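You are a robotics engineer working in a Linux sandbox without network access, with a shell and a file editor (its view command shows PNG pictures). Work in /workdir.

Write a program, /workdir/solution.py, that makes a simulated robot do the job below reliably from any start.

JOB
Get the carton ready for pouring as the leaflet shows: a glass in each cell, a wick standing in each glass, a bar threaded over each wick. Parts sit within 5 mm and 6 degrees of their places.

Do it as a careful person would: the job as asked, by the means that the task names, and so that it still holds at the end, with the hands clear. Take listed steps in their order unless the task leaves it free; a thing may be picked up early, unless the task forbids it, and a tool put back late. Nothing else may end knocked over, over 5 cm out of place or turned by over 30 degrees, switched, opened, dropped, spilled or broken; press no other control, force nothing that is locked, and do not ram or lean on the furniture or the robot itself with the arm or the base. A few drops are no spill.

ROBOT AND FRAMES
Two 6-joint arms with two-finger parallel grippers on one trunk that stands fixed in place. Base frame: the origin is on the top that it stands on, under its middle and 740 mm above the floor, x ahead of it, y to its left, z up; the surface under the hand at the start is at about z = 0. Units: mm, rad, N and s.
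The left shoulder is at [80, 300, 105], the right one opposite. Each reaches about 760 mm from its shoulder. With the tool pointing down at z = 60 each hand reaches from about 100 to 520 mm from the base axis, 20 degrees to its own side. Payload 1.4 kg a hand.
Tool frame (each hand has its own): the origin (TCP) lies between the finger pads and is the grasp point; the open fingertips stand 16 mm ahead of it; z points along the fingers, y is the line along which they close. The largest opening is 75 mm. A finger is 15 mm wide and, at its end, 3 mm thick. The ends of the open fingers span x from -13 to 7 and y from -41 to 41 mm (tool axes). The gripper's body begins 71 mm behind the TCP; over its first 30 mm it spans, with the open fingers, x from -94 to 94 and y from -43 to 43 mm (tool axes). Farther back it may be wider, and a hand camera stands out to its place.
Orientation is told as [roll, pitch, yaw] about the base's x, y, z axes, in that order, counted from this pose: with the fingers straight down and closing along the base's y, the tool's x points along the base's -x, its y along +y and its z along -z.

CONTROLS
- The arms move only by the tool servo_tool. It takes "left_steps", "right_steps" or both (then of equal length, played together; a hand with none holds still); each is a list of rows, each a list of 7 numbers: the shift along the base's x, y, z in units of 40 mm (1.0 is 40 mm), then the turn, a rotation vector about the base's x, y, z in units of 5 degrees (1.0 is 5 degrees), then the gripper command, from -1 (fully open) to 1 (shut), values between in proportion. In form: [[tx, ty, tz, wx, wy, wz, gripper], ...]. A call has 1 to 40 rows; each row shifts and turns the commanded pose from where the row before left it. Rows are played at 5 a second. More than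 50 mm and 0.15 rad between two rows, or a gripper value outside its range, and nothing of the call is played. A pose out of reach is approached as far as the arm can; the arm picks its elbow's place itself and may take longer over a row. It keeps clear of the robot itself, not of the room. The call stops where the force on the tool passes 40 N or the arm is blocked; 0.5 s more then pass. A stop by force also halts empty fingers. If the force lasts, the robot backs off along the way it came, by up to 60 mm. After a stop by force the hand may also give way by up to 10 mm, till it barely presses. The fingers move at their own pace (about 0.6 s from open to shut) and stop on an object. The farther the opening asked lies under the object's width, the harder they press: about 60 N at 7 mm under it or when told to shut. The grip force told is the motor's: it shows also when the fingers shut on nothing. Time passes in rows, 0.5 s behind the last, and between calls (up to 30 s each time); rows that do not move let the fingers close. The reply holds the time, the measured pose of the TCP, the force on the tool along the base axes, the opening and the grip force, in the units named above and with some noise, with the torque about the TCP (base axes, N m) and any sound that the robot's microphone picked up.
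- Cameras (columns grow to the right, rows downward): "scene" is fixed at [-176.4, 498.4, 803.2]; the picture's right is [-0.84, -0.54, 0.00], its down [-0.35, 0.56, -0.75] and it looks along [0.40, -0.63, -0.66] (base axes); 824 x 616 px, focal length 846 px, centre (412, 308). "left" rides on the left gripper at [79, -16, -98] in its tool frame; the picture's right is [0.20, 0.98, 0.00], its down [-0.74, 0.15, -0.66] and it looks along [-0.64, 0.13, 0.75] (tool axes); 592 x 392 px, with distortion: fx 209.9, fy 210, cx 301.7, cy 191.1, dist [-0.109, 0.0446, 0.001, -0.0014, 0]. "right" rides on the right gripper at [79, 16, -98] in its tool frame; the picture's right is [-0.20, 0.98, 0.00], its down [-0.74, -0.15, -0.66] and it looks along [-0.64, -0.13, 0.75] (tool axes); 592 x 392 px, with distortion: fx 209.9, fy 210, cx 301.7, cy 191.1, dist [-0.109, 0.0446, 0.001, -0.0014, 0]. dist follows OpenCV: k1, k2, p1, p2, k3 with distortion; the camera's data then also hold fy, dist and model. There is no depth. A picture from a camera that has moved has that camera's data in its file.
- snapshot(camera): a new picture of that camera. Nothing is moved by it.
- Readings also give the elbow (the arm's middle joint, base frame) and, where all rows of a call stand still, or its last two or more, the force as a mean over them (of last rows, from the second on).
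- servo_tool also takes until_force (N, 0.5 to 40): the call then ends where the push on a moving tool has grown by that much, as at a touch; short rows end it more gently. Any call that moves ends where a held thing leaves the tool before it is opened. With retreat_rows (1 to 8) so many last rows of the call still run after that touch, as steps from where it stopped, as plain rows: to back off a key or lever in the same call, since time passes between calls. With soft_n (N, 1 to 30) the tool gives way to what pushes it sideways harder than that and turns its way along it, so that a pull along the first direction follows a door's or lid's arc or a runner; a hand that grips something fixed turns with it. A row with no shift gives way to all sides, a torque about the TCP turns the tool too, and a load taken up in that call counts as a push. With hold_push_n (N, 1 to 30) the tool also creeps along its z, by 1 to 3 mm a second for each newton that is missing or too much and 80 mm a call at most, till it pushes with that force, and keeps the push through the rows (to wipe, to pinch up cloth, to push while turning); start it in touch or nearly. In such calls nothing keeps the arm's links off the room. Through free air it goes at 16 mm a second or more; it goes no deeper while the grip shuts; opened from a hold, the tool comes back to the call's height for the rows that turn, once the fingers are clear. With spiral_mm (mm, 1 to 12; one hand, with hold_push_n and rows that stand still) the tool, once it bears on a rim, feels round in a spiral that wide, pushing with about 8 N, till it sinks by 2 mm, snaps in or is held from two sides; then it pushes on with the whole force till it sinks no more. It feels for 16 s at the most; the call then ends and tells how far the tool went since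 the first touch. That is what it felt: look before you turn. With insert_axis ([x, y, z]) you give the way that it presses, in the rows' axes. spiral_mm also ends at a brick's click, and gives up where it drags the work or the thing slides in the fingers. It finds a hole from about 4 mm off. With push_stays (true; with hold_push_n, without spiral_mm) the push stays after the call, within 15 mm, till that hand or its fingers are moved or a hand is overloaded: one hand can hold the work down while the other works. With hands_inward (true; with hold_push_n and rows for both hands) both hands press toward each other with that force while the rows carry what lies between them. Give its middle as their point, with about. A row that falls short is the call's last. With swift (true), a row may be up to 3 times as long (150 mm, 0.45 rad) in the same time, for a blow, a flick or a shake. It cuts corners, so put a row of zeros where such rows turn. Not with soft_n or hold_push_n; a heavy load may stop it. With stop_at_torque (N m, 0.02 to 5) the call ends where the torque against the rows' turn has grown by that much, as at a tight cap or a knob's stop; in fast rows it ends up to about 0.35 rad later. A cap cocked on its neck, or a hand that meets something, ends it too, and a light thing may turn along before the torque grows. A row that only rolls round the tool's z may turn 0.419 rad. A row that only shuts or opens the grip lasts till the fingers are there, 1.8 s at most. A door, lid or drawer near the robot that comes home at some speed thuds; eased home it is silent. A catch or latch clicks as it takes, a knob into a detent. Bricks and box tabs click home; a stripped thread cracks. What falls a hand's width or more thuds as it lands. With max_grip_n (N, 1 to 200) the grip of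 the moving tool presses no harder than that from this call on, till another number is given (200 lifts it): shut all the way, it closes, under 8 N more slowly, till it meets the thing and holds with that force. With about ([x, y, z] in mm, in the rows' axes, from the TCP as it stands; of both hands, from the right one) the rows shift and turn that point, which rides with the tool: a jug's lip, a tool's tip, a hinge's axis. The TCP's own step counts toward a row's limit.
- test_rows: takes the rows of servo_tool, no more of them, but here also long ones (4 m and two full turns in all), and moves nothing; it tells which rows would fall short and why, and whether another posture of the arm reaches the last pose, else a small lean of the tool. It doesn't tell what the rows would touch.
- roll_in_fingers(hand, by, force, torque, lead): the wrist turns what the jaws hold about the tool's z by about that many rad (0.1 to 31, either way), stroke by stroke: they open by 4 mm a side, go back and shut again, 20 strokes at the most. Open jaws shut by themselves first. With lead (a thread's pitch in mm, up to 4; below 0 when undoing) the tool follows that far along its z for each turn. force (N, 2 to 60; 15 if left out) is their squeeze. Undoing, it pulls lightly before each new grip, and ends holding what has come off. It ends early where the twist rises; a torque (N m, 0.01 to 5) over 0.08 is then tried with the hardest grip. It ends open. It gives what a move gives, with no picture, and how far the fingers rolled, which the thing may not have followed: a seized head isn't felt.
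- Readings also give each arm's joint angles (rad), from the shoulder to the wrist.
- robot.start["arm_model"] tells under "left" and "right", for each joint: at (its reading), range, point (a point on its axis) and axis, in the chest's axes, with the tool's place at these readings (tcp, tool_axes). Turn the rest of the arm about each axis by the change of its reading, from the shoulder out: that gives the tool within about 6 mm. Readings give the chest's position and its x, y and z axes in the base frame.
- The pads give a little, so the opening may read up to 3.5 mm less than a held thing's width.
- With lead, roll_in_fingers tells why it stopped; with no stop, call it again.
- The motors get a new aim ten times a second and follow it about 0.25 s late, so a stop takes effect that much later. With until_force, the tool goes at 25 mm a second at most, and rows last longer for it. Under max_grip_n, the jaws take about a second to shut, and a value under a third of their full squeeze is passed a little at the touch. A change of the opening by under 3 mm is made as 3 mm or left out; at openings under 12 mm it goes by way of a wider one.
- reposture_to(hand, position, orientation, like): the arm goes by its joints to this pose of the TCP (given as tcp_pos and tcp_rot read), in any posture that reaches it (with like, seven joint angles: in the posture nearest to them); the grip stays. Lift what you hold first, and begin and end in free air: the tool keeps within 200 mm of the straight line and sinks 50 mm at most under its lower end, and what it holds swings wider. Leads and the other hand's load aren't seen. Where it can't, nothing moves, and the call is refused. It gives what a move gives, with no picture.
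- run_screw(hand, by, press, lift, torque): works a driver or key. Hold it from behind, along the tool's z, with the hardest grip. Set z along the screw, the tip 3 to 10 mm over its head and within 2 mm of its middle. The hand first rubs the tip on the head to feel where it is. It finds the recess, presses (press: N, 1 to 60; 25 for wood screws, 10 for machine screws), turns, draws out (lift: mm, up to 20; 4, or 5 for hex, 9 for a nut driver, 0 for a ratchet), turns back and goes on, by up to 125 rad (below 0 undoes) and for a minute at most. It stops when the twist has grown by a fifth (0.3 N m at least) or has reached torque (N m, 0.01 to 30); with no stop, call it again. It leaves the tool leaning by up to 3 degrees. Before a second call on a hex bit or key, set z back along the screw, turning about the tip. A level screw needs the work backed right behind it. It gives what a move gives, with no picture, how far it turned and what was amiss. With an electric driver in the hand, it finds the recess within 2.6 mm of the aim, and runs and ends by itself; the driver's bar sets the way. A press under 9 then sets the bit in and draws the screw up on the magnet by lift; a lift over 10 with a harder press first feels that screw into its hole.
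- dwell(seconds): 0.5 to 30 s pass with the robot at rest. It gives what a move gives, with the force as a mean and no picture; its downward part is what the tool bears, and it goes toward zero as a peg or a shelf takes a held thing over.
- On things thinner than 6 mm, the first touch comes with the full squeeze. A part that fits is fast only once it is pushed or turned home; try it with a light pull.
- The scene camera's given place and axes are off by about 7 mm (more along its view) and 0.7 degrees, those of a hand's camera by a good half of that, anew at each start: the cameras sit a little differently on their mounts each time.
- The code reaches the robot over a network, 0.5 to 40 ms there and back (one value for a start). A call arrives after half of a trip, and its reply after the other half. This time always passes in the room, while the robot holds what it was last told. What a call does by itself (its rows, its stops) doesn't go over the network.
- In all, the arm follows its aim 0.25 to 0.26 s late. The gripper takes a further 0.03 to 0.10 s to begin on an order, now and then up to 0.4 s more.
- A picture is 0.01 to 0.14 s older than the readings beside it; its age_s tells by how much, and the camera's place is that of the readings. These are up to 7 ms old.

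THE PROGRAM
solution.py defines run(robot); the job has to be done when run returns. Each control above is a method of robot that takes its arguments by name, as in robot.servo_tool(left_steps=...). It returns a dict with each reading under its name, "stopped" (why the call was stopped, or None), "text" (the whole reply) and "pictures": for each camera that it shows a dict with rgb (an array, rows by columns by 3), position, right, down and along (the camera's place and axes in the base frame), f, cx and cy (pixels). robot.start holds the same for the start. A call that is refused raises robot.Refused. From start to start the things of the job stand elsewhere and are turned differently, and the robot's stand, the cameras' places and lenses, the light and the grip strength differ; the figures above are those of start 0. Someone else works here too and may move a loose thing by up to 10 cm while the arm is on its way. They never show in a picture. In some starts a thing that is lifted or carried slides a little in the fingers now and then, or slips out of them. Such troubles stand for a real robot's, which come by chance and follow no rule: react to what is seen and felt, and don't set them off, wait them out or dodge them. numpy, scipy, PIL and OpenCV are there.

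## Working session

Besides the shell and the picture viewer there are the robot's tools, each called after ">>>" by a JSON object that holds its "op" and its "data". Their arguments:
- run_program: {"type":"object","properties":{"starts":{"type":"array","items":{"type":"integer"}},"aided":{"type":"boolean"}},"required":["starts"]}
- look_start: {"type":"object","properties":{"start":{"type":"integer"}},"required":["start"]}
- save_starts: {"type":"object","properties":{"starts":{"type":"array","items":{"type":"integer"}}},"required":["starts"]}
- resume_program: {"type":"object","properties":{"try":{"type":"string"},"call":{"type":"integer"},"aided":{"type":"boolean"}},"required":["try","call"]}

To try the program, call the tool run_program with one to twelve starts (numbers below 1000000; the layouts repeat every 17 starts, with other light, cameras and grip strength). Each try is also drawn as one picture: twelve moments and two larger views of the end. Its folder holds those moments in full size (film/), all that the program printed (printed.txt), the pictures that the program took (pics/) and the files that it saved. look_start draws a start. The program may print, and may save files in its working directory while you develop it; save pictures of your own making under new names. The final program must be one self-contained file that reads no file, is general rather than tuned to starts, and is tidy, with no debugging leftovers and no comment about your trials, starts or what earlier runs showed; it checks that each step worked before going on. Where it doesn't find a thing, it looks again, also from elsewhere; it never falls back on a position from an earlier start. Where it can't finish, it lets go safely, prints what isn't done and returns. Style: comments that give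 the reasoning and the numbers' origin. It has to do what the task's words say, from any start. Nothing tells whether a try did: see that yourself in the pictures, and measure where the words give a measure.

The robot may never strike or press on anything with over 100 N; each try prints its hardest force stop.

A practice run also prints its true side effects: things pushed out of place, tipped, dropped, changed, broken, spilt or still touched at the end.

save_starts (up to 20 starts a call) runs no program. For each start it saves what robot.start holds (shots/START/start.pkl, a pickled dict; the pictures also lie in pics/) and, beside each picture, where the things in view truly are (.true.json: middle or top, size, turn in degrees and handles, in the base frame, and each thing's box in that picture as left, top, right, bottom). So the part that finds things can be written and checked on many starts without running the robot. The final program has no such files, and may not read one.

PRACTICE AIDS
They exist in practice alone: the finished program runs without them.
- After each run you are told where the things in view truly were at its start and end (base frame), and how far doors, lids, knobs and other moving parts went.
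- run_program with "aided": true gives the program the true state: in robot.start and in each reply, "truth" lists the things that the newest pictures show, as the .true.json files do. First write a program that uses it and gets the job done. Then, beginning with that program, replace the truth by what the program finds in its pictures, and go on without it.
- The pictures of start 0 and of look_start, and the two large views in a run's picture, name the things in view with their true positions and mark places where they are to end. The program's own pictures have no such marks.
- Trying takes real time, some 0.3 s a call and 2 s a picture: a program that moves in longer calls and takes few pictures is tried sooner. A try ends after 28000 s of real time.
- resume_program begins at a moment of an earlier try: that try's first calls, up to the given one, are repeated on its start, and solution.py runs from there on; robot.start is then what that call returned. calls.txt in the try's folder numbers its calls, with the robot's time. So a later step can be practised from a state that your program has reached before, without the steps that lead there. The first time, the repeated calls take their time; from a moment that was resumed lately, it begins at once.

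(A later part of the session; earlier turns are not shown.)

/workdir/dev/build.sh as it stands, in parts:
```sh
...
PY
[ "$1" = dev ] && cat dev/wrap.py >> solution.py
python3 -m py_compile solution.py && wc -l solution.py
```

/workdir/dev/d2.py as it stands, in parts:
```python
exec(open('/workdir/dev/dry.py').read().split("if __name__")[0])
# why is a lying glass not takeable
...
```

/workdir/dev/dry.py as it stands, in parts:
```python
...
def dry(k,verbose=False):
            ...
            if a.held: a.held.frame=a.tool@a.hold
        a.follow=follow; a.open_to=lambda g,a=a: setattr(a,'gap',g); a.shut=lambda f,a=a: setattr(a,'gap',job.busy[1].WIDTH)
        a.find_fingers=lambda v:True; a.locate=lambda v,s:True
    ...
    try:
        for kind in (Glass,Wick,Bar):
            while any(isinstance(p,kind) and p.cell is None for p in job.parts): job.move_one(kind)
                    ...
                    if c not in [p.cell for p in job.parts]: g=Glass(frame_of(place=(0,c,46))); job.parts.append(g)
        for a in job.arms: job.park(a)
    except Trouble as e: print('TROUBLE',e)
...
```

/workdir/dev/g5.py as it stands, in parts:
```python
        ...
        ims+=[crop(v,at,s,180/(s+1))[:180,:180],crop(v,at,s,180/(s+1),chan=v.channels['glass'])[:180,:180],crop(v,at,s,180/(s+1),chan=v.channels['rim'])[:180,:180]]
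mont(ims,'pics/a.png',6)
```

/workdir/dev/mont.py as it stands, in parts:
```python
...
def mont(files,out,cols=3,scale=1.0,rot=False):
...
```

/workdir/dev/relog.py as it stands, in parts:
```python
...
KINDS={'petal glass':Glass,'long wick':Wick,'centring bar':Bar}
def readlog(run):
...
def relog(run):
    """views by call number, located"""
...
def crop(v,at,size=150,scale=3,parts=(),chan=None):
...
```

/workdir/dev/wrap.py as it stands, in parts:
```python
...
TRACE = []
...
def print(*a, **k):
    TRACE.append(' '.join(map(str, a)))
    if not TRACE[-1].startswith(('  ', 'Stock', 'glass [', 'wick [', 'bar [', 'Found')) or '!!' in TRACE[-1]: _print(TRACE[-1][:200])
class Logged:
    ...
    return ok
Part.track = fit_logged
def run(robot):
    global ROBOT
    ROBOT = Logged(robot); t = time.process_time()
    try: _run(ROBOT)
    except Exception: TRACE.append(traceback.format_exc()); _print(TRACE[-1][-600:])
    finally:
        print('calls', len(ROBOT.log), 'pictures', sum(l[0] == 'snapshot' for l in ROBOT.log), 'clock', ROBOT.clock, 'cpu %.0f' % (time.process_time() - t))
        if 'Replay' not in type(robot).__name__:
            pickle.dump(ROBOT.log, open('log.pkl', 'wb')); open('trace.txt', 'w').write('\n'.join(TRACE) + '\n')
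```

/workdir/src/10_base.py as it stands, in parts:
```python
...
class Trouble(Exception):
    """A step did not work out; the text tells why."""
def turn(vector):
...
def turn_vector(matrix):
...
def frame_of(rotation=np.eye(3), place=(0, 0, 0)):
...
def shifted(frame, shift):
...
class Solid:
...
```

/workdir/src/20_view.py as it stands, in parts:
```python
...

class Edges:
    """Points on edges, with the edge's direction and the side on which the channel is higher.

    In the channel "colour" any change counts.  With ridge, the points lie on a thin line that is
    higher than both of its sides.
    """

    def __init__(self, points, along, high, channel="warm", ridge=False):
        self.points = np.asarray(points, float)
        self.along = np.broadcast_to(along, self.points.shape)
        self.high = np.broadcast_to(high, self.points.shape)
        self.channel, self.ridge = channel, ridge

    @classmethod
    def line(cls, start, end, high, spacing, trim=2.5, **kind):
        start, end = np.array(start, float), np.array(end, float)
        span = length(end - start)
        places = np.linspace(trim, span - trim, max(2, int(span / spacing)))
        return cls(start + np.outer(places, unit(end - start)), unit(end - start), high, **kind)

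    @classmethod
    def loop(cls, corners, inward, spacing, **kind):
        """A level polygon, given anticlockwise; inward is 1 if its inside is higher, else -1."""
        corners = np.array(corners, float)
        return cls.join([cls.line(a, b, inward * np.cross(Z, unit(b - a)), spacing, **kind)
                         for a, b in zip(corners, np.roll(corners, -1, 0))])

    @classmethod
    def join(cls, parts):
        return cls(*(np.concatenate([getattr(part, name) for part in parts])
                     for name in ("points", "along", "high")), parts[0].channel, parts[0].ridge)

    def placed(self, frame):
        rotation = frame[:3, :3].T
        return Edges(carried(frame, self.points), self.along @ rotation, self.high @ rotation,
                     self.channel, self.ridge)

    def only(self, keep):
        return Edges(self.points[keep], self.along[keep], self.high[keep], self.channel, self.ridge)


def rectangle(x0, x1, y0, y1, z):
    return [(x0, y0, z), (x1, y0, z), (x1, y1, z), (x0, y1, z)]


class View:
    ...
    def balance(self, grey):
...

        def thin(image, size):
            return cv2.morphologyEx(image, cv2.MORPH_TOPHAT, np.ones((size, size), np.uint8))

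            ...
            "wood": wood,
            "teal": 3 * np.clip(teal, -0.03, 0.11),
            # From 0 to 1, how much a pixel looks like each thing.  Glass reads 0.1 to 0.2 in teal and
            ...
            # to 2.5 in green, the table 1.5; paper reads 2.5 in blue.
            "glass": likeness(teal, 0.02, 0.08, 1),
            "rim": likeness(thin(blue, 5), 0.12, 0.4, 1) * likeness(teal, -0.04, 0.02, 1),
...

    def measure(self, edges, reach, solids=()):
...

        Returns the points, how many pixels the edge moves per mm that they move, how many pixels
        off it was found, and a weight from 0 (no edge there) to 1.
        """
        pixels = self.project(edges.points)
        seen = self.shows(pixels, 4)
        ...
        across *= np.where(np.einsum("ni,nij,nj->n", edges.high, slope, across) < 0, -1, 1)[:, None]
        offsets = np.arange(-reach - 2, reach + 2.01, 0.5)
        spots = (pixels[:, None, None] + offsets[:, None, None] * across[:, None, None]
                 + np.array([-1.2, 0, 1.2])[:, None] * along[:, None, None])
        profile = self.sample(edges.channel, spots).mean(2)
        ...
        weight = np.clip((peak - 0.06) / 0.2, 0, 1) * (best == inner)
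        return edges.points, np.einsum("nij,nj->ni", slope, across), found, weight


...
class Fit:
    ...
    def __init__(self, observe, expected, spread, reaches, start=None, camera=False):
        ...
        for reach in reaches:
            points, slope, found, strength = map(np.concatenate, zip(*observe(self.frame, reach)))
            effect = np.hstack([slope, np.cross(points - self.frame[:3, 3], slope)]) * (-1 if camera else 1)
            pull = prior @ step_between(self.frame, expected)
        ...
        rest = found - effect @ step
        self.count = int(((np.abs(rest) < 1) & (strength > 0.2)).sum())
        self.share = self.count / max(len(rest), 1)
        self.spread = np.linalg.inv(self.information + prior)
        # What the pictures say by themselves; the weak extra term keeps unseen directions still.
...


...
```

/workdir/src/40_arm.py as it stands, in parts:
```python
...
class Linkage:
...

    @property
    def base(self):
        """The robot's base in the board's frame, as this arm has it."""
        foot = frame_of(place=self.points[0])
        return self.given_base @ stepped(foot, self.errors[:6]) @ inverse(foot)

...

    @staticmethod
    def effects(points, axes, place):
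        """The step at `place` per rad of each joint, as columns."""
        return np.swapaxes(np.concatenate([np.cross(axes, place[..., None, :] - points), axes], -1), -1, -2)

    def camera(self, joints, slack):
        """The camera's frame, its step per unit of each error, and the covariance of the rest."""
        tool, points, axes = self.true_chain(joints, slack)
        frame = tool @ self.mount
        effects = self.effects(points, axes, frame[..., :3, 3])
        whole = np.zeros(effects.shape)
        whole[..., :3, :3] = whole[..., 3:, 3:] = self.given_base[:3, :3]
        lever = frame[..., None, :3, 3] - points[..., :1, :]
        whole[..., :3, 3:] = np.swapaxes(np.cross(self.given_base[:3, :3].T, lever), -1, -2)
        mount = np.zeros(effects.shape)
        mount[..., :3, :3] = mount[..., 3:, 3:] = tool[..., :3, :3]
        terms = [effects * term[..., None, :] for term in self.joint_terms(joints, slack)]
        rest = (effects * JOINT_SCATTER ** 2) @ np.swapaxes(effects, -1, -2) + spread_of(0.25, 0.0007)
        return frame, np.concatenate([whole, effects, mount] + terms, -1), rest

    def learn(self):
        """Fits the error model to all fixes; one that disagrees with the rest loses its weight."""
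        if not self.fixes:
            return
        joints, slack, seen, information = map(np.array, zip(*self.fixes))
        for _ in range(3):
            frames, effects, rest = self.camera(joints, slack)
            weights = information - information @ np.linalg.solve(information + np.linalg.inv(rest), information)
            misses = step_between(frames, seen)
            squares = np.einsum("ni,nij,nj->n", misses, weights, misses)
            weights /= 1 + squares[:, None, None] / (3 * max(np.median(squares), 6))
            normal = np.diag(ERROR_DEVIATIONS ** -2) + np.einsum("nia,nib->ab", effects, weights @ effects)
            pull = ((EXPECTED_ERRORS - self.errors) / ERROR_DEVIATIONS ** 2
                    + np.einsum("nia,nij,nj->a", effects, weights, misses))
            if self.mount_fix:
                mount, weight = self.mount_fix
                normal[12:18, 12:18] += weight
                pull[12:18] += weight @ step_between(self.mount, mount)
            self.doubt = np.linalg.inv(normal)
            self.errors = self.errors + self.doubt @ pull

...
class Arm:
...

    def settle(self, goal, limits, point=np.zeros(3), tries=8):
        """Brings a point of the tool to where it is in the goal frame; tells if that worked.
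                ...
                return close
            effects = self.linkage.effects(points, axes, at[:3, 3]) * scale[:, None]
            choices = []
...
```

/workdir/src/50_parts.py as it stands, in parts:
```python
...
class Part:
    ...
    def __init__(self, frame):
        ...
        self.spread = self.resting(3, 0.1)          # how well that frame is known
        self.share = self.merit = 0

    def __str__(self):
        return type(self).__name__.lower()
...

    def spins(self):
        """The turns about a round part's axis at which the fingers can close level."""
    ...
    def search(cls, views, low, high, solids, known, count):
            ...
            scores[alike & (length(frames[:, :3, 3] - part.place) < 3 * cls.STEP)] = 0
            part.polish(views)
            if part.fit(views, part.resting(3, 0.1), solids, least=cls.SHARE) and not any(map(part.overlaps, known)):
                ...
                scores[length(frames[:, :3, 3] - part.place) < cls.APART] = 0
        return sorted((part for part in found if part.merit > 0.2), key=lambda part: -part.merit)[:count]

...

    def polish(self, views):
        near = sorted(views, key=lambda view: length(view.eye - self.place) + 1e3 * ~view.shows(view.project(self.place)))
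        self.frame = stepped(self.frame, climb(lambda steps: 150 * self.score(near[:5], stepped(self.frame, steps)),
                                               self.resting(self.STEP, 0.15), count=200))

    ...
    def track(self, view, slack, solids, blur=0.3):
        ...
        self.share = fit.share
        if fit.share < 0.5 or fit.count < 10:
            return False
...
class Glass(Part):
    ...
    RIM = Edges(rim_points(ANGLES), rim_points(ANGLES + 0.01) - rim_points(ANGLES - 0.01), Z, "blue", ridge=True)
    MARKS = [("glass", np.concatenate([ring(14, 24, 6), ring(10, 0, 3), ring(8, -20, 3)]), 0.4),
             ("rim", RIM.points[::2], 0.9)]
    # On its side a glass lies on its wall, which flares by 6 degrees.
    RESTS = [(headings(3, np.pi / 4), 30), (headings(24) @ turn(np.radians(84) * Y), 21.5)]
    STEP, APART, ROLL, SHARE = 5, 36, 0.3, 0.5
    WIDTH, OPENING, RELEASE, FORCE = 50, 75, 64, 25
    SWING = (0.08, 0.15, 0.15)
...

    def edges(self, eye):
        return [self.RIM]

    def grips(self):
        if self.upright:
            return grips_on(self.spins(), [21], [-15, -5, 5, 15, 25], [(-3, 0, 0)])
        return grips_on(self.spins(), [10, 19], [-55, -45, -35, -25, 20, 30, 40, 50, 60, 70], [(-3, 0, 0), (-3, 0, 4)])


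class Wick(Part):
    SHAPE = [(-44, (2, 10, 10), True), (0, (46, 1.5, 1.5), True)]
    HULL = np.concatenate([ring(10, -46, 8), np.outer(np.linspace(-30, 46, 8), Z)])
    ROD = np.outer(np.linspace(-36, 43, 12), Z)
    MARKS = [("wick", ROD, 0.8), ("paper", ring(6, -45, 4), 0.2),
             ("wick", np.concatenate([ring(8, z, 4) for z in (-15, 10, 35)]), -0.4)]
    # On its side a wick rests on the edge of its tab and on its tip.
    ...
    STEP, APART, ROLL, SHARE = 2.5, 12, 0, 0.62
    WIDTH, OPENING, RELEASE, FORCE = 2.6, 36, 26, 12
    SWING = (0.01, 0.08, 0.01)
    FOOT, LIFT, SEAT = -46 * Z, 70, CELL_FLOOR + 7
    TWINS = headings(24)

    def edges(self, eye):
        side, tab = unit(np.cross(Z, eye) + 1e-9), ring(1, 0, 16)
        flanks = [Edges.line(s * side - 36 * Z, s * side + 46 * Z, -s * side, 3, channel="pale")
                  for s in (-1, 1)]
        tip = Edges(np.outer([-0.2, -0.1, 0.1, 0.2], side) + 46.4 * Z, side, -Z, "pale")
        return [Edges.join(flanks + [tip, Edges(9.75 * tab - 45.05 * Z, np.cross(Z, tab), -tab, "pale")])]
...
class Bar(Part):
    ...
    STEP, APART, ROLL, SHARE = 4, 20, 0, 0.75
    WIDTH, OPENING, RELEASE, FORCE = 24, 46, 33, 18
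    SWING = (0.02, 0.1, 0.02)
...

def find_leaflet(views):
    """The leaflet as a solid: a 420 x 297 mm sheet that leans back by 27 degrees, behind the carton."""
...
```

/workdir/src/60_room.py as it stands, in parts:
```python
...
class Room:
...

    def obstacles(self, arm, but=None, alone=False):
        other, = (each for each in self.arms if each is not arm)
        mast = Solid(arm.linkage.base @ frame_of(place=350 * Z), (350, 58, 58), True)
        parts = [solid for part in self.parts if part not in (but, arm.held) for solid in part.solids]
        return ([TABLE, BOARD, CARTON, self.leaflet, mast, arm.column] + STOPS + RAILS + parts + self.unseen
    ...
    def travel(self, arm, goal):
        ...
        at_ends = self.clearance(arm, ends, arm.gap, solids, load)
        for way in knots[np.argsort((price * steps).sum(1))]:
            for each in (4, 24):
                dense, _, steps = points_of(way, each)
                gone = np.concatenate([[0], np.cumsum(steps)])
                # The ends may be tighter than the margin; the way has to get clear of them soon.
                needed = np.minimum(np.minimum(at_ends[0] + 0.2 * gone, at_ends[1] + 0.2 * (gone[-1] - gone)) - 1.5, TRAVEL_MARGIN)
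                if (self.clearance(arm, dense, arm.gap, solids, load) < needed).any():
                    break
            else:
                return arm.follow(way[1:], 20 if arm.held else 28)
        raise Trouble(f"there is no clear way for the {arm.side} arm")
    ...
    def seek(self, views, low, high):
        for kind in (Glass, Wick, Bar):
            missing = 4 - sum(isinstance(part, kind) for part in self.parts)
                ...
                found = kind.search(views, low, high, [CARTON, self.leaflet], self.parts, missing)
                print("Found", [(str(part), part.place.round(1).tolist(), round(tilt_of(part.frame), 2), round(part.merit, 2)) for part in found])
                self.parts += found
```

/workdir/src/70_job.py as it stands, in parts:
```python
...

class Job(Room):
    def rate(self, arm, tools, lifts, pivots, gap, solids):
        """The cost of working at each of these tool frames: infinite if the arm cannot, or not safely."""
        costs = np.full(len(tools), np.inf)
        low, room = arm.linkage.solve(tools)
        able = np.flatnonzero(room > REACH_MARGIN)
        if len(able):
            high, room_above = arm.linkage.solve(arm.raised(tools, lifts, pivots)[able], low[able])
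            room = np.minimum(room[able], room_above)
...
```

```bash
cd /workdir; export OMP_NUM_THREADS=1; cp -r src dev/src_012; python3 - <<'E'
p='src/20_view.py'; s=open(p).read()
a=s.index('class Edges:'); b=s.index('def rectangle(')
s=s[:a]+'''class Edges:
    """Points on edges, with the edge's direction and the side on which the channel is higher.

    In the channel "colour" any change counts.  With ridge, the points lie on a thin line that is
    higher than both of its sides.  A soft edge is known only to so many mm.
    """

    def __init__(self, points, along, high, channel="warm", ridge=False, soft=0):
        self.points = np.asarray(points, float)
        self.along = np.broadcast_to(along, self.points.shape)
        self.high = np.broadcast_to(high, self.points.shape)
        self.kind = self.channel, self.ridge, self.soft = channel, ridge, soft

    @classmethod
    def line(cls, start, end, high, spacing, trim=2.5, **kind):
        start, end = np.array(start, float), np.array(end, float)
        span = length(end - start)
        places = np.linspace(trim, span - trim, max(2, int(span / spacing)))
        return cls(start + np.outer(places, unit(end - start)), unit(end - start), high, **kind)

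    @classmethod
    def loop(cls, corners, inward, spacing, **kind):
        """A level polygon, given anticlockwise; inward is 1 if its inside is higher, else -1."""
        corners = np.array(corners, float)
        return cls.join([cls.line(a, b, inward * np.cross(Z, unit(b - a)), spacing, **kind)
                         for a, b in zip(corners, np.roll(corners, -1, 0))])

    @classmethod
    def join(cls, parts):
        return cls(*(np.concatenate([getattr(part, name) for part in parts])
                     for name in ("points", "along", "high")), *parts[0].kind)

    def placed(self, frame):
        rotation = frame[:3, :3].T
        return Edges(carried(frame, self.points), self.along @ rotation, self.high @ rotation, *self.kind)

    def only(self, keep):
        return Edges(self.points[keep], self.along[keep], self.high[keep], *self.kind)


'''+s[b:]
s=s.replace('''        Returns the points, how many pixels the edge moves per mm that they move, how many pixels
        off it was found, and a weight from 0 (no edge there) to 1.
''','''        Returns the points, how many pixels the edge moves per mm that they move, how many pixels
        off it was found, a weight from 0 (no edge there) to 1, and whether it is soft.  For a
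        soft edge a "pixel" is as wide as its doubt.
''')
s=s.replace('''        offsets = np.arange(-reach - 2, reach + 2.01, 0.5)
        spots = (pixels[:, None, None] + offsets[:, None, None] * across[:, None, None]
''','''        slope = np.einsum("nij,nj->ni", slope, across)
        coarse = np.hypot(1, edges.soft * length(slope))[:, None]
        offsets = np.arange(-reach - 2, reach + 2.01, 0.5)
        spots = (pixels[:, None, None] + offsets[:, None, None] * (coarse * across)[:, None, None]
''')
s=s.replace('''        return edges.points, np.einsum("nij,nj->ni", slope, across), found, weight
''','''        return edges.points, slope / coarse, found, weight, np.full(len(found), edges.soft > 0)
''')
s=s.replace('''            points, slope, found, strength = map(np.concatenate, zip(*observe(self.frame, reach)))
''','''            points, slope, found, strength, soft = map(np.concatenate, zip(*observe(self.frame, reach)))
''')
s=s.replace('''        self.count = int(((np.abs(rest) < 1) & (strength > 0.2)).sum())
        self.share = self.count / max(len(rest), 1)
''','''        there = (np.abs(rest) < 1) & (strength > 0.2)
        self.count = there.sum()
        self.share = max(there[~soft].sum() / max((~soft).sum(), 10), 0.8 * there[soft].sum() / max(soft.sum(), 16))
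        self.shares = there[~soft].mean() if (~soft).any() else 0, there[soft].mean() if soft.any() else 0, soft.sum()
''')
open(p,'w').write(s)
p='src/50_parts.py'; s=open(p).read()
s=s.replace('''    def edges(self, eye):
        return [self.RIM]
''','''    def edges(self, eye):
        """The rim; and seen from the side, where the rim is faint, also the outline of the teal body."""
        if length(eye[:2]) < 0.8 * abs(eye[2]):
            return [self.RIM]
        # The teal fades out 3 mm inside the fluted wall, and at the top of the clear 7 mm floor.
        near, ends = unit(eye * [1, 1, 0]), ((-24, 16.5), (27.5, 23))
        side = np.cross(Z, near)
        parts = [Edges.line(*(z * Z + s * r * side for z, r in ends), -s * side, 6, 5, channel="teal", soft=2)
                 for s in (-1, 1)]
        angles = np.linspace(-0.8, 0.8, 5)
        for z, r in ends:
            outward = np.sign(z * (z - eye[2])) * (np.outer(np.cos(angles), near) + np.outer(np.sin(angles), side))
            parts.append(Edges(z * Z + r * outward, np.cross(Z, outward), -np.sign(z) * Z))
        return [self.RIM, Edges.join(parts)]
''')
open(p,'w').write(s)
E
cat > dev/g7.py <<'E'
exec(open('/workdir/dev/relog.py').read())
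# search for glasses in the survey views
for run in sys.argv[1:]:
    V,o=relog(run); vs=[V[i] for i in V.ids[:16] if V.D[i]['located']]; L=readlog(run)
    T={tuple(t['centre']) for i in V.ids[:16] for t in V.D[i]['truth'] if t['name']=='petal glass'}; T=np.array(list(T))-o
    lf=find_leaflet(vs); t0=time.time()
    F=Glass.search(vs,*WORK_AREA,[CARTON,lf],[],6)
    print(run,'%.1fs'%(time.time()-t0),[(np.round(min(p.place-T,key=length),1).tolist(),int(np.degrees(tilt_of(p.frame))),round(float(p.share),2),round(float(p.merit),2)) for p in F])
E
python3 dev/g7.py 006_start1 006_start3 006_start5 006_start6 012_start9
```

```text
006_start1 2.1s [([-0.0, 0.2, 0.0], 0, 0.99, 0.87), ([0.1, -0.1, -0.0], 0, 0.96, 0.75), ([0.0, 0.1, -0.1], 0, 0.94, 0.7), ([0.0, -0.0, 0.0], 0, 0.58, 0.33)]
006_start3 1.6s [([0.1, 0.2, -0.0], 0, 0.97, 0.81), ([0.1, 0.3, -0.0], 0, 0.98, 0.8), ([-0.0, 0.0, 0.4], 0, 0.87, 0.52), ([-0.3, 0.5, 0.5], 83, 0.54, 0.25)]
006_start5 2.1s [([-0.1, 0.1, 0.0], 0, 0.99, 0.88), ([-0.0, 0.1, -0.0], 0, 0.99, 0.84), ([-0.2, -0.0, 0.0], 0, 0.97, 0.79), ([0.4, -0.4, 0.0], 0, 0.74, 0.47)]
006_start6 2.2s [([0.0, -0.0, 0.2], 0, 0.99, 0.83), ([0.2, 0.1, 0.1], 0, 0.89, 0.57), ([0.2, 0.1, 0.4], 0, 0.89, 0.57), ([0.1, -1.4, 0.1], 0, 0.59, 0.34)]
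012_start9 2.3s [([0.1, -0.1, -0.1], 0, 0.99, 0.87), ([0.2, 0.2, -0.0], 0, 0.96, 0.84), ([0.1, 0.0, 0.0], 0, 0.96, 0.75), ([0.2, -0.2, -0.0], 0, 0.8, 0.6)]
```

```bash
cd /workdir; export OMP_NUM_THREADS=1; cat > dev/g8.py <<'E'
exec(open('/workdir/dev/relog.py').read())
V,o=relog('006_start3'); vs=[V[i] for i in V.ids if (i<35 or 120<i<168) and V.D[i]['located']]
g=[p for p in Glass.search(vs,(-200,380),(0,500),[CARTON],[],1)][0]; print(g.frame)
ims=[]; R=[]
for v in vs:
    if g.shown(v,[])>0.8 and length(v.eye-g.place)<330:
        E=g.edges(carried(inverse(g.frame),v.eye[None])[0])
        if len(E)>1:
            p,sl,f,w,_=v.measure(E[1].placed(g.frame),3)
            if len(f)==24: R.append(np.where(w>0.2,f/length(sl),np.nan))
        f=Fit(lambda fr,r:g.outline([v],[],fr,r),g.frame,g.resting(1,.03),(3,2)); print(v.n,np.round(f.shares,2).tolist(),end='; ')
        s=int(210*110/length(v.eye-g.place)); ims.append(crop(v,g.place,s,270/(s+1),[g])[:268,:268])
print(); print(np.nanmedian(R,0)); print(np.nanstd(R,0)); print(np.isnan(R).mean(0))
mont(ims[:12],'pics/a.png',4)
E
python3 dev/g8.py
```

```text
[[  -0.2   -1.     0.1 -107. ]
 [   0.1    0.1    1.   431.2]
 [  -1.     0.2    0.1   21.6]
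 [   0.     0.     0.     1. ]]
5 [0.46, 0.88, 26.0]; 11 [0.56, 0.54, 26.0]; 13 [0.58, 0.65, 26.0]; 123 [0.71, 0.92, 26.0]; 127 [0.5, 0.92, 26.0]; 133 [0.38, 0.72, 18.0]; 137 [0.5, 0.73, 26.0]; 159 [0.52, 0.46, 26.0]; 161 [0.73, 0.69, 26.0]; 163 [0.48, 0.54, 26.0]; 165 [0.48, 0.58, 26.0]; 167 [0.56, 0.73, 26.0]; 
nan
nan
nan
numpy/lib/_nanfunctions_impl.py:1214: RuntimeWarning: Mean of empty slice
  return np.nanmean(a, axis, out=out, keepdims=keepdims)
numpy/lib/_nanfunctions_impl.py:2015: RuntimeWarning: Degrees of freedom <= 0 for slice.
  var = nanvar(a, axis=axis, dtype=dtype, out=out, ddof=ddof,
/workdir/dev/g8.py:13: RuntimeWarning: Mean of empty slice.
  print(); print(np.nanmedian(R,0)); print(np.nanstd(R,0)); print(np.isnan(R).mean(0))
numpy/_core/_methods.py:144: RuntimeWarning: invalid value encountered in scalar divide
  ret = ret.dtype.type(ret / rcount)
```

View /workdir/pics/a.png

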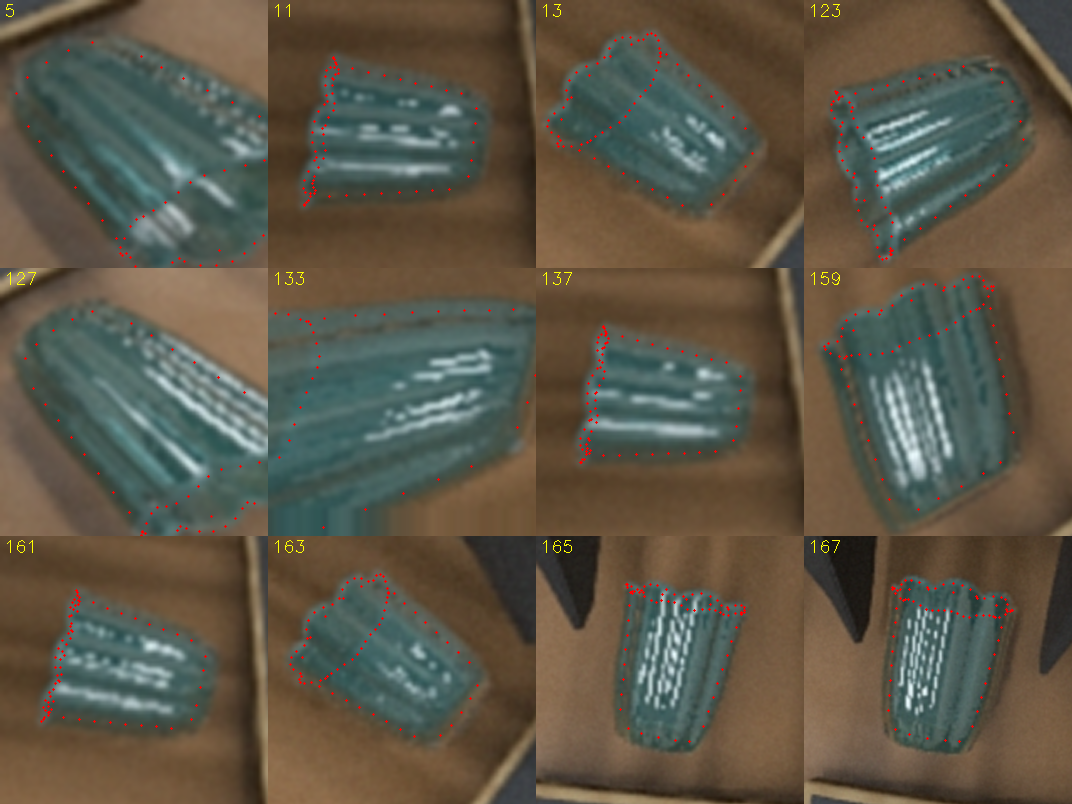

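```bash
cd /workdir; export OMP_NUM_THREADS=1; python3 - <<'E'
p='src/20_view.py'; s=open(p).read()
s=s.replace('''        def thin(image, size):
''','''        # Highlights streak a glass; closing the gaps leaves only its outline.
        body = cv2.morphologyEx(teal, cv2.MORPH_CLOSE, cv2.getStructuringElement(cv2.MORPH_ELLIPSE, (7, 7)))

        def thin(image, size):
''')
s=s.replace('"teal": 3 * np.clip(teal, -0.03, 0.11)','"teal": 4 * np.clip(body, -0.02, 0.07)')
s=s.replace('likeness(teal, 0.02, 0.08, 1)','likeness(body, 0.02, 0.08, 1)')
open(p,'w').write(s)
E
sed -i 's/len(f)==24/len(f)==26/' dev/g8.py; python3 dev/g8.py | tail -4;  python3 dev/g7.py 006_start1 006_start3 006_start5 006_start6
```

```text
5 [0.44, 0.92, 26.0]; 11 [0.52, 0.73, 26.0]; 13 [0.58, 0.69, 26.0]; 123 [0.71, 0.88, 26.0]; 127 [0.5, 0.88, 26.0]; 133 [0.46, 0.83, 18.0]; 137 [0.52, 0.81, 26.0]; 159 [0.52, 0.85, 26.0]; 161 [0.73, 0.85, 26.0]; 163 [0.5, 0.58, 26.0]; 165 [0.48, 0.73, 26.0]; 167 [0.56, 0.73, 26.0]; 
[ 1.8  1.1  0.9  0.9  1.1  1.3  2.1  1.6  0.7  0.2 -0.   0.7  0.4  1.   1.   2.   1.5 -1.9 -2.4 -2.2 -0.8 -2.3 -1.2 -2.5 -1.2 -1.7]
[1.2 1.1 1.6 1.7 1.6 1.4 1.7 1.7 0.7 0.7 0.7 1.  1.1 1.1 1.3 1.9 1.5 2.  2.4 2.5 2.1 1.  0.8 1.1 0.9 1. ]
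[0. 0. 0. 0. 0. 0. 0. 0. 0. 0. 0. 0. 0. 0. 0. 0. 0. 0. 0. 0. 0. 0. 0. 0. 0. 0.]
006_start1 2.3s [([-0.0, 0.2, -0.0], 0, 0.99, 0.87), ([0.1, -0.1, -0.0], 0, 0.96, 0.77), ([-0.0, 0.1, -0.1], 0, 0.94, 0.72), ([-0.0, -0.3, 0.0], 0, 0.54, 0.31)]
006_start3 1.7s [([0.1, 0.2, -0.0], 0, 0.97, 0.82), ([0.0, 0.3, -0.0], 0, 0.98, 0.81), ([-0.1, 0.0, 0.4], 0, 0.87, 0.53), ([-0.4, 0.8, 0.5], 83, 0.6, 0.29)]
006_start5 2.4s [([-0.1, 0.1, 0.0], 0, 0.99, 0.89), ([-0.1, 0.1, -0.0], 0, 0.99, 0.84), ([-0.2, -0.0, 0.0], 0, 0.97, 0.79), ([0.5, -0.5, 0.0], 0, 0.74, 0.47)]
006_start6 2.3s [([0.0, -0.0, 0.2], 0, 0.99, 0.83), ([0.2, 0.1, 0.4], 0, 0.89, 0.58), ([0.2, 0.1, 0.1], 0, 0.89, 0.58), ([0.1, -1.8, 0.1], 0, 0.58, 0.34)]
```

```bash
cd /workdir; export OMP_NUM_THREADS=1; python3 - <<'E'
import pickle
for k in (2,7,9):
    L=pickle.load(open('runs/012_start%d/log.pkl'%k,'rb')); out=[]
    for i,(n,kk,r) in enumerate(L):
        if n=='servo_tool' and 'max_grip_n' in kk:
            s=[x for x in kk if x.endswith('_steps')][0][:-6]
            if 'max_grip_n' not in L[i-1][1]: out.append([])
            out[-1].append((r[s+'_finger_gap'],r[s+'_grip_force']))
            if 'max_grip_n' not in L[i+1][1]: out[-1].append(L[i+1][2][s+'_finger_gap'])
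    print(k,out[1::2])
E
```

```text
2 [[(49.4, 21.3), (49.4, 22.1), 49.4], [(47.8, 20.6), (47.8, 21.0), 47.8], [(1.1, 56.3), (1.6, 13.4), 1.6], [(1.6, 15.8), (1.6, 16.6), 1.6], [(23.8, 16.0), (23.8, 16.9), 23.8], [(23.8, 16.6), (23.8, 16.9), 23.8]]
7 [[(47.7, 21.9), (47.7, 21.3), 47.7], [(47.9, 23.0), (47.9, 22.6), 47.9], [(1.4, 38.1), (1.4, 38.5), 1.4], [(1.5, 12.1), (1.5, 12.8), 1.5], [(23.7, 17.1), (23.7, 16.7), 23.7], [(23.7, 17.6), (23.7, 16.9), 23.7]]
9 [[(49.6, 21.8), (49.6, 21.4), 49.6], [(50.0, 21.8), (50.0, 21.7), 50.0], [(1.7, 12.9), (1.7, 13.4), 1.7], [(1.5, 16.3), (1.5, 16.1), 1.5], [(23.7, 14.9), (23.7, 15.7), 23.7], [(23.7, 16.7), (23.7, 18.0), 23.7], [(1.9, 8.7), (1.9, 8.1), 1.9]]
```

```bash
cd /workdir; export OMP_NUM_THREADS=1; python3 - <<'E'
p='src/50_parts.py'; s=open(p).read()
s=s.replace("((-24, 16.5), (27.5, 23))","((-25.5, 16), (29, 22.3))").replace('channel="teal", soft=2)','channel="teal", soft=2.5)')
s=s.replace("ring(8, -20, 3)]), 0.4),","ring(8, -20, 3)]), 0.5),").replace('("rim", RIM.points[::2], 0.9)]','("rim", RIM.points[::2], 0.8)]')
s=s.replace("STEP, APART, ROLL, SHARE = 5, 36, 0.3, 0.5","STEP, APART, ROLL, SHARE = 5, 36, 0.3, 0.45")
a=s.index('    @property\n    def cell(self):'); b=s.index('    @classmethod\n    def search(')
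s=s[:a]+'''    @classmethod
    def home(cls, cell):
        return np.array([0, cell, cls.SEAT + cls.RESTS[0][1]])

    @property
    def cell(self):
        """The cell (its y) that the part takes up, well placed or not; None if it is elsewhere."""
        cell = min(CELLS, key=lambda y: abs(y - self.place[1]))
        inside = (np.abs(self.place - self.home(cell)) < (self.REACH, 28, 22)).all()
        return cell if inside else None

    @property
    def askew(self):
        return length(turn_vector(self.frame[:3, :3] @ self.TWINS)).min()

    @property
    def fault(self):
        """How far the part is from its place, in multiples of the 5 mm and 6 degrees allowed."""
        if self.cell is None:
            return np.inf
        return max(length(self.place - self.home(self.cell)) / 5, self.askew / np.radians(6))

'''+s[b:]
s=s.replace('''    @property
    def askew(self):
        return length(turn_vector(self.TWINS @ self.frame[:3, :3])).min()

''','')
s=s.replace('''    TWINS = headings(24)

''','''    TWINS = headings(24)

    @property
    def askew(self):
        return tilt_of(self.frame)

''')
s=s.replace("WIDTH, OPENING, RELEASE, FORCE = 50, 75, 64, 25","GAPS, OPENING, RELEASE, FORCE = (40, 56), 75, 64, 25\n    REACH = 24")
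s=s.replace("WIDTH, OPENING, RELEASE, FORCE = 2.6, 36, 26, 12","GAPS, OPENING, RELEASE, FORCE = (0.6, 4), 36, 26, 12\n    REACH = 24")
s=s.replace("WIDTH, OPENING, RELEASE, FORCE = 24, 46, 33, 18","GAPS, OPENING, RELEASE, FORCE = (20, 27), 46, 31, 18\n    REACH = 45")
s=s.replace("        self.share = self.merit = 0\n","        self.share = self.merit = 0\n        self.corrections = 0                        # how often it was set right in its cell\n")
s=s.replace("if part.merit > 0.2)","if part.merit > 0.16)")
s=s.replace("        if fit.share < 0.5 or fit.count < 10:","        if fit.share < 0.8 * self.SHARE or fit.count < 10:")
open(p,'w').write(s)

p='src/40_arm.py'; s=open(p).read()
old=s[s.index('    def settle(self, goal'):s.index('            effects = self.linkage.effects(points, axes, at[:3, 3]) * scale[:, None]')]
s=s.replace(old,'''    def miss(self, goal, limits, point):
        """The step from a point of the tool to where it is in the goal frame, in multiples of the
        limits (level, in height, and in angle), and the largest of the three."""
        at = frame_of(place=point)
        miss = step_between(self.tool @ at, goal @ at) / np.repeat(limits, [2, 1, 3])
        return miss, max(length(miss[:2]), abs(miss[2]), length(miss[3:]))

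    def settle(self, goal, limits, point=np.zeros(3)):
        """Brings a point of the tool to where it is in the goal frame, within the limits if it can.

        Every joint that moves comes to rest a little off, so each try turns only those that help
        more than that.
        """
        if self.miss(goal, (5, 5, 0.08), point)[1] > 1:
            self.glide(goal)
        scale = 1 / np.repeat(limits, [2, 1, 3])
        for _ in range(6):
            miss, worst = self.miss(goal, limits, point)
            if worst < 1:
                return
            at, (_, points, axes) = self.tool @ frame_of(place=point), self.linkage.true_chain(self.joints, self.slack)
''')
open(p,'w').write(s)

p='src/60_room.py'; s=open(p).read()
s=s.replace("def obstacles(self, arm, but=None, alone=False):","def obstacles(self, arm, but=(), alone=False):")
s=s.replace("if part not in (but, arm.held) for","if part not in (*but, arm.held) for")
s=s.replace('''        for way in knots[np.argsort((price * steps).sum(1))]:
            for each in (4, 24):
''','''        ways = knots[np.argsort((price * steps).sum(1))]
        for (margin, slope, pace), way in itertools.product(((TRAVEL_MARGIN, 0.2, 28), (7, 0.03, 10)), ways):
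            for each in (4, 24):
''')
s=s.replace('''                needed = np.minimum(np.minimum(at_ends[0] + 0.2 * gone, at_ends[1] + 0.2 * (gone[-1] - gone)) - 1.5, TRAVEL_MARGIN)
                if (self.clearance(arm, dense, arm.gap, solids, load) < needed).any():
''','''                needed = np.minimum(at_ends[0] + slope * gone, at_ends[1] + slope * (gone[-1] - gone)) - 1.5
                if (self.clearance(arm, dense, arm.gap, solids, load) < np.minimum(needed, margin)).any():
''')
s=s.replace("return arm.follow(way[1:], 20 if arm.held else 28)","return arm.follow(way[1:], 0.7 * pace if arm.held else pace)")
open(p,'w').write(s)

p='src/70_job.py'; s=open(p).read()
head=s[:s.index('    @staticmethod\n    def hover_height')]
head=head.replace("class Job(Room):\n",'''class Job(Room):
    def __init__(self, robot):
        super().__init__(robot)
        self.busy = None        # the arm at work and its part, till that is seen where it was put

    # Planning

''')
s=head+'''    @staticmethod
    def hover_height(part, tools):
        """How far above these frames the fingertips are 15 mm clear of the part's top."""
        return part.top + 15 + FINGER_Z[-1] - tools[..., 2, 3]

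    def in_the_way(self, arm, part, in_cell, alone=False):
        """The obstacles at work on a part.  Under a bar the fingertips dip into the glass, with 5 mm to spare."""
        spared = [other for other in self.parts if in_cell and isinstance(part, Bar) and isinstance(other, Glass)]
        return self.obstacles(arm, [part] + [other for other in spared if other.cell is not None], alone)

    def cell_goals(self, part, cell):
        """The frames for a part in a cell: amid the cell's middle and what is already there."""
        below = [other for other in self.parts if other.cell == cell and KINDS.index(type(other)) < KINDS.index(type(part))]
        place = np.mean([part.home(cell)] + [other.place for other in below], 0)
        for wick in (other for other in below if isinstance(other, Wick)):
            # A bar's hole clears the wick by 2.8 mm; half of that is kept.
            place = wick.place + unit(place - wick.place) * min(length((place - wick.place)[:2]), 1.4) / max(length(unit(place - wick.place)[:2]), 1e-6)
        return frame_of(part.TWINS, [*place[:2], part.home(cell)[2]])

    def spare_goals(self, part):
        """Upright frames on free spots of the board, where the arm that is nearest the carton works well."""
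        shoulder = min((arm.shoulder for arm in self.arms), key=length)
        spots = grid(np.arange(-120, 121, 20), np.arange(-340, 341, 20), [BOARD_TOP + part.RESTS[0][1]])
        free = np.min([solid.distance(spots) for solid in self.blinds(part) + RAILS + [self.leaflet]], 0)
        reach = length(spots - shoulder)
        prices = 6 * np.exp(-free / 30) + np.abs(reach - 330) / 60 + length(spots - part.place) / 100
        prices[(free < 20 + length(part.HULL[:, :2]).max()) | (reach > 470)] = np.inf
        best = np.argsort(prices)[:10]
        turns = headings(12)
        return frame_of(turns, spots[best, None]).reshape(-1, 4, 4), np.repeat(prices[best], len(turns))

    def destinations(self, part):
        """Where the part may go, best first: frames, their prices, and the lift to come down from."""
        if part.fault < 2.5 and part.corrections and not self.unwanted(part):
            goals = self.cell_goals(part, part.cell)
            yield goals[[np.argmin(length(step_between(part.frame, goals)[:, 3:]))]], np.zeros(1), 0
        below = KINDS[:KINDS.index(type(part))]
        free = [cell for cell in CELLS
                if [type(other) for other in self.stack(cell) if other is not part] == list(below)]
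        if free and self.next_kind(part) is type(part):
            goals = np.concatenate([self.cell_goals(part, cell) for cell in free])
            yield goals, np.zeros(len(goals)), part.LIFT
        yield *self.spare_goals(part), 25

    def plan(self, part, goals, prices, lift):
        """The cheapest way to bring the part to one of the goals: cost, arm and grip."""
        grips, grip_costs = part.grips()
        tools, best = part.frame @ grips, (np.inf, None, None)
        for arm in self.arms:
            solids = self.in_the_way(arm, part, part.cell is not None, alone=True)
            costs = grip_costs + self.rate(arm, tools, self.hover_height(part, tools), tools[:, :3, 3], part.opening, solids)
            some = np.argsort(costs)[:min(max(2000 // len(goals), 8), np.isfinite(costs).sum())]
            if len(some):
                ends = (goals[:, None] @ grips[some]).reshape(-1, 4, 4)
                pivots = np.repeat(carried(goals, part.FOOT[None])[:, 0], len(some), 0)
                solids = self.in_the_way(arm, part, type(part)(goals[0]).cell is not None, alone=True)
                totals = (self.rate(arm, ends, lift, pivots, part.RELEASE, solids).reshape(len(goals), -1)
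                          + costs[some] + prices[:, None]).min(0)
                best = min(best, (totals.min(), arm, grips[some[np.argmin(totals)]]), key=lambda plan: plan[0])
        return best

    # Handling

    def see_held(self, arm):
        """Looks, and measures the held part in the fingers.

        The views are all alike, so each is weighed against the same earlier knowledge: how the
        part lay when it was gripped, or when it was last seen to have slid.
        """
        view, part = self.look(arm), arm.held
        if not part.GAPS[0] < arm.gap < part.GAPS[1]:
            raise Trouble(f"the {part} has left the fingers")
        both = np.kron(np.eye(2), view.tool[:3, :3])
        part.frame, part.spread = view.tool @ arm.anchor[0], both @ arm.anchor[1] @ both.T
        slide = spread_of((4, 0.5, 5), part.SWING, view.tool[:3, :3])
        if not part.track(view, slide, self.blinds(part), 0.15):
            part.polish([view], 6 * slide)
            part.spread = slide
            if not part.track(view, slide, self.blinds(part), 0.15):
                raise Trouble(f"the {part} is not seen in the fingers")
            part.moved = True
        arm.hold = inverse(view.tool) @ part.frame
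        if part.moved:
            arm.anchor = arm.hold, both.T @ part.spread @ both
        part.spread = spread_of(0.6, 0.01) + part.spread

    def see_resting(self, arm, part, slack):
        if not part.track(self.look(arm), slack, self.blinds(part)):
            raise Trouble(f"the {part} is not where it should be")

    def pick(self, arm, part, grip, lift):
        self.busy = arm, part
        self.make_room_for(arm)
        arm.open_to(part.opening)
        tool = part.frame @ grip
        hover = self.hover_height(part, tool)
        self.travel(arm, arm.linkage.solve(arm.raised(tool, hover, tool[:3, 3]))[0])
        # The fingertips stop 4 mm over the part till they are true, and then go down beside it.
        for above, limits in ((hover - 11, (1.5, 2.5, 0.05)), (0, (1.5, 1, 0.04))):
            self.see_resting(arm, part, part.resting(3, 0.1))
            tool = part.frame @ grip
            arm.settle(arm.raised(tool, above, tool[:3, 3]), limits)
        self.see_resting(arm, part, part.resting(3, 0.1))
        # Closing, the fingers bring the part to their middle.
        hold = inverse(arm.tool) @ part.frame
        hold[1, 3] = 0
        arm.open_to(0, max_grip_n=part.FORCE)
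        if not part.GAPS[0] < arm.gap < part.GAPS[1]:
            raise Trouble(f"the fingers missed the {part}")
        arm.held, arm.hold, arm.anchor = part, hold, (hold, spread_of((0.6, 0.8, 0.5), (0.03, 0.015, 0.04)))
        start = arm.tool @ hold
        if part.cell is None:
            arm.glide(arm.raised(arm.tool, 25, carried(start, part.FOOT[None])[0]))
        else:
            for height in np.arange(1, 5) * lift / 4:
                self.steer(arm, arm.raised(start, height + 2.5, carried(start, part.FOOT[None])[0]), (1.5, 3, 0.05), 1)
        self.see_held(arm)

    def steer(self, arm, target, limits, tries=3):
        """Brings the held part to a frame, till a picture shows its foot within the limits; tells if one did."""
        for attempt in range(tries + 1):
            self.see_held(arm)
            tool, foot = target @ inverse(arm.hold), carried(arm.hold, arm.held.FOOT[None])[0]
            close = arm.miss(tool, limits, foot)[1] < 1.3
            if close or attempt == tries:
                return close
            arm.settle(tool, limits, foot)

    def put(self, arm):
        part = arm.held
        for goals, prices, lift in self.destinations(part):
            tools, feet = goals @ inverse(arm.hold), carried(goals, part.FOOT[None])[:, 0]
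            in_cell = type(part)(goals[0]).cell is not None
            costs = self.rate(arm, tools, lift, feet, part.RELEASE, self.in_the_way(arm, part, in_cell)) + prices
            if np.isfinite(costs.min()):
                break
        else:
            raise Trouble(f"the {part} cannot be put down as it is held")
        best = np.argmin(costs)
        goal, foot = goals[best], feet[best]
        print(part, "to", goal[:3, 3].round(1), "cost", costs[best].round(1))
        if lift:
            self.travel(arm, arm.linkage.solve(arm.raised(tools[best], lift, foot))[0])
            if in_cell and isinstance(part, Bar):
                self.thread(arm, goal, foot)
            else:
                self.steer(arm, arm.raised(goal, lift - 8, foot), (2, 3, 0.05), 2)
        self.land(arm, goal, foot)
        arm.open_to(part.RELEASE)
        arm.held = None
        part.frame = frame_of(turn(heading_of(part.frame) * Z), [*part.place[:2], goal[2, 3]])
        part.spread = part.resting(1, 0.03)
        self.withdraw(arm)
        self.see_resting(arm, part, part.resting(2, 0.1) + spread_of(1, 0.05))
        self.busy = None

    def thread(self, arm, goal, foot):
        """Sets the hole of the held bar 5 mm over the wick's tip, and lowers it till the tip is through."""
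        wick = self.stack(Bar(goal).cell)[1]
        tip = carried(wick.frame, -wick.FOOT[None])[0]
        over = shifted(arm.raised(goal, tip[2] + 5 - foot[2], foot), (tip - foot) * [1, 1, 0])
        if not self.steer(arm, over, (0.5, 2, 0.04), 6) and not self.steer(arm, over, (1, 2.5, 0.06), 3):
            raise Trouble("the bar's hole does not come to rest over the wick")
        arm.lower(tip[2] - 10, carried(arm.hold, Bar.FOOT[None])[0])
        self.steer(arm, arm.raised(goal, tip[2] - 10 - foot[2], foot), (1.5, 4, 0.06), 1)
        arm.lower(foot[2] + 12, carried(arm.hold, Bar.FOOT[None])[0])

    def land(self, arm, goal, foot):
        """Sets the held part true 2.5 mm over its goal, where nothing drags on it, and then down."""
        part = arm.held
        # Going down, the shoulder's arc draws the foot in a little.
        way = foot - arm.shoulder
        over = shifted(arm.raised(goal, 2.5, foot), -2.5 * way[2] * way * [1, 1, 0] / (way[:2] @ way[:2]))
        for _ in range(3):
            self.steer(arm, over, (0.8, 1.2, 0.025))
            arm.lower(foot[2] - 0.3, carried(arm.hold, part.FOOT[None])[0])
            if self.steer(arm, goal, (1.2, 1.2, 0.035), 0):
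                return

    def withdraw(self, arm):
        """Lifts the fingers 15 mm clear of whatever is between or beside them."""
        tool = arm.tool
        tops = [part.top for part in self.parts if length((part.place - tool[:3, 3])[:2]) < 45]
        height = max(tops, default=0) + 15 + FINGER_Z[-1] - tool[2, 3]
        if height > 3:
            arm.glide(arm.raised(tool, height, tool[:3, 3]))

    # The order of work

    def stack(self, cell):
        """The parts in a cell, from the bottom up."""
        return sorted((part for part in self.parts if part.cell == cell), key=lambda part: (KINDS.index(type(part)), part.place[2]))

    def unwanted(self, part):
        """Whether a part in a cell has to come out: it is not the next in its stack, or lies on one that must."""
        stack = self.stack(part.cell)
        below = stack[:stack.index(part)]
        return ([type(other) for other in below] != list(KINDS[:KINDS.index(type(part))])
                or any(other.fault > 0.9 for other in below))

    def next_kind(self, held=None):
        """The first kind that is not yet in every cell."""
        return next((kind for kind in KINDS if not all(
            any(isinstance(part, kind) and part is not held and part.fault < 0.9 and not self.unwanted(part) for part in self.stack(cell))
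            for cell in CELLS)), None)

    def next_parts(self):
        """The parts of which one is to be moved next, nearest first."""
        for cell in CELLS:
            for part in self.stack(cell)[-1:]:
                if self.unwanted(part) or part.fault > (0.55 if part.corrections < 2 else 0.9):
                    part.corrections += 1
                    return [part]
        shoulder = min((arm.shoulder for arm in self.arms), key=length)
        loose = [part for part in self.parts if type(part) is self.next_kind() and part.cell is None]
        return sorted(loose, key=lambda part: length(part.place - shoulder))

    def take_next(self, parts):
        for part in parts:
            for goals, prices, lift in self.destinations(part):
                cost, arm, grip = self.plan(part, goals, prices, lift)
                if np.isfinite(cost):
                    print(part, part.place.round(1), arm.side, round(cost, 1), "fault", round(part.fault, 2))
                    return self.pick(arm, part, grip, lift and part.LIFT)
        raise Trouble(f"no arm can take the {parts[0]}")

    def recover(self):
        """Finds out how things stand after a step has failed."""
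        arm, part = self.busy
        if arm.held:
            arm.play_rows([arm.joints + arm.lead.mean(0)] * 3)
            if part.GAPS[0] < arm.gap < part.GAPS[1]:
                return self.see_held(arm)
            arm.held = None
            part.frame = arm.tool @ arm.hold
        arm.open_to(max(part.RELEASE, arm.gap))
        self.withdraw(arm)
        self.parts.remove(part)
        self.busy = None
        self.take_stock(part.place, (90, 90))

    def do(self):
        views = self.survey()
        self.leaflet, self.unseen = find_leaflet(views), []
        self.seek(views, *WORK_AREA)
        checked, troubles, shaken = Glass, 0, False
        while troubles < 8:
            try:
                if shaken and self.busy:
                    self.recover()
                elif self.busy:
                    self.put(self.busy[0])
                elif self.next_kind() is not checked:
                    self.take_stock(np.zeros(3), (15, 93))
                    print("Stock:", [(str(p), p.place.round(1).tolist()) for p in self.parts if p.cell is not None])
                    checked = self.next_kind()
                elif parts := self.next_parts():
                    self.take_next(parts)
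                elif checked is None:
                    break
                else:
                    troubles += 1
                    self.seek(self.survey(), *WORK_AREA)
                shaken = False
            except Trouble as trouble:
                print("Trouble:", trouble)
                troubles, shaken = troubles + 1, True
        for arm in self.arms:
            self.park(arm)


def run(robot):
    try:
        Job(robot).do()
    except Trouble as trouble:
        print("Not done:", trouble)
'''
s=s.replace('''            place = wick.place + unit(place - wick.place) * min(length((place - wick.place)[:2]), 1.4) / max(length(unit(place - wick.place)[:2]), 1e-6)
''','''            aside = (place - wick.place) * [1, 1, 0]
            place = wick.place + unit(aside) * min(length(aside), 1.4)
''')
open(p,'w').write(s)

p='src/50_parts.py'; s=open(p).read()
s=s.replace('''    def polish(self, views):''','''    def polish(self, views, spread):''').replace("self.resting(self.STEP, 0.15), count=200))","spread, count=200))").replace("part.polish(views)","part.polish(views, part.resting(cls.STEP, 0.15))")
s=s.replace('''    def spins(self):''','''    @property
    def opening(self):
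        return self.OPENING if self.cell is None else self.RELEASE

    def spins(self):''')
s=s.replace("def find_leaflet(views):","KINDS = (Glass, Wick, Bar)\n\n\ndef find_leaflet(views):")
open(p,'w').write(s)
p='src/60_room.py'; s=open(p).read()
s=s.replace("for kind in (Glass, Wick, Bar):","for kind in KINDS:").replace("round(tilt_of(part.frame), 2), round(part.merit, 2))","round(float(tilt_of(part.frame)), 2), round(float(part.merit), 2))")
open(p,'w').write(s)

p='dev/wrap.py'; s=open(p).read()
s=s.replace("'bar [', 'Found'","'bar [', 'glass to', 'wick to', 'bar to', 'Found'")
s=s.replace("Part.track = fit_logged\n",'''Part.track = fit_logged
_settle = Arm.settle
def settle_logged(self, goal, limits, point=np.zeros(3)):
    n = len(ROBOT.log); m0 = self.miss(goal, (1, 1, .01), point)[0]
    _settle(self, goal, limits, point)
    m, w = self.miss(goal, limits, point)
    TRACE.append('      settle %s calls %d from %s to %s worst %.1f' % (limits, len(ROBOT.log) - n, m0, self.miss(goal, (1, 1, .01), point)[0], w))
Arm.settle = settle_logged
''')
open(p,'w').write(s)
s=open('dev/relog.py').read().replace("KINDS","NAMED"); open('dev/relog.py','w').write(s)
s=open('dev/dry.py').read()
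s=s.replace("a.open_to=lambda g,a=a: setattr(a,'gap',g); a.shut=lambda f,a=a: setattr(a,'gap',job.busy[1].WIDTH)","a.open_to=lambda g,a=a,**k: setattr(a,'gap',g or np.mean(job.busy[1].GAPS))")
a=s.index("        for kind in (Glass,Wick,Bar):"); b=s.index("        for a in job.arms: job.park")
s=s[:a]+'''        for c in CELLS[sum(isinstance(p,Glass) for p in job.parts):]: job.parts.append(Glass(frame_of(place=(0,c,46))))
        for _ in range(20):
            parts=job.next_parts()
            if not parts: break
            job.take_next(parts); job.put(job.busy[0])
'''+s[b:]
open('dev/dry.py','w').write(s)
E
python3 dev/dry.py q 5 2>&1 | cut -c1-150 | paste - - 
```

```text
== start 5 [ 365. -170.    0.] 4 glasses	glass [-80.  43.  43.] right 3.2 fault inf
glass to [  0. -31.  46.] cost 3.0	glass [-86. 169.  43.] right 3.2 fault inf
glass to [  0. -93.  46.] cost 3.0	glass [ 42. 259.  43.] left 4.7 fault inf
glass to [ 0. 93. 46.] cost 3.4	glass [134. 157.  43.] right 5.7 fault inf
glass to [ 0. 31. 46.] cost 4.7	wick [ -90. -195.   59.] right 0.5 fault inf
wick to [ -0.  -92.9  69. ] cost 0.3	wick [ -30. -195.   59.] right 0.5 fault inf
wick to [ -0.  -30.9  69. ] cost 0.2	wick [  30. -195.   59.] right 0.6 fault inf
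wick to [-0.  31.1 69. ] cost 0.2	wick [  90. -195.   59.] right 0.6 fault inf
wick to [ 0.1 93.1 69. ] cost 0.2	bar [ -90. -295.   28.] right 0.8 fault inf
bar to [ -0.  -92.9  79. ] cost 0.5	bar [ -30. -295.   28.] right 0.9 fault inf
bar to [ -0.  -30.9  79. ] cost 0.5	bar [  30. -295.   28.] right 1.0 fault inf
bar to [-0.1 31.1 79. ] cost 0.6	bar [  90. -295.   28.] right 1.2 fault inf
bar to [ 0.  93.1 79. ] cost 0.7	40s
```

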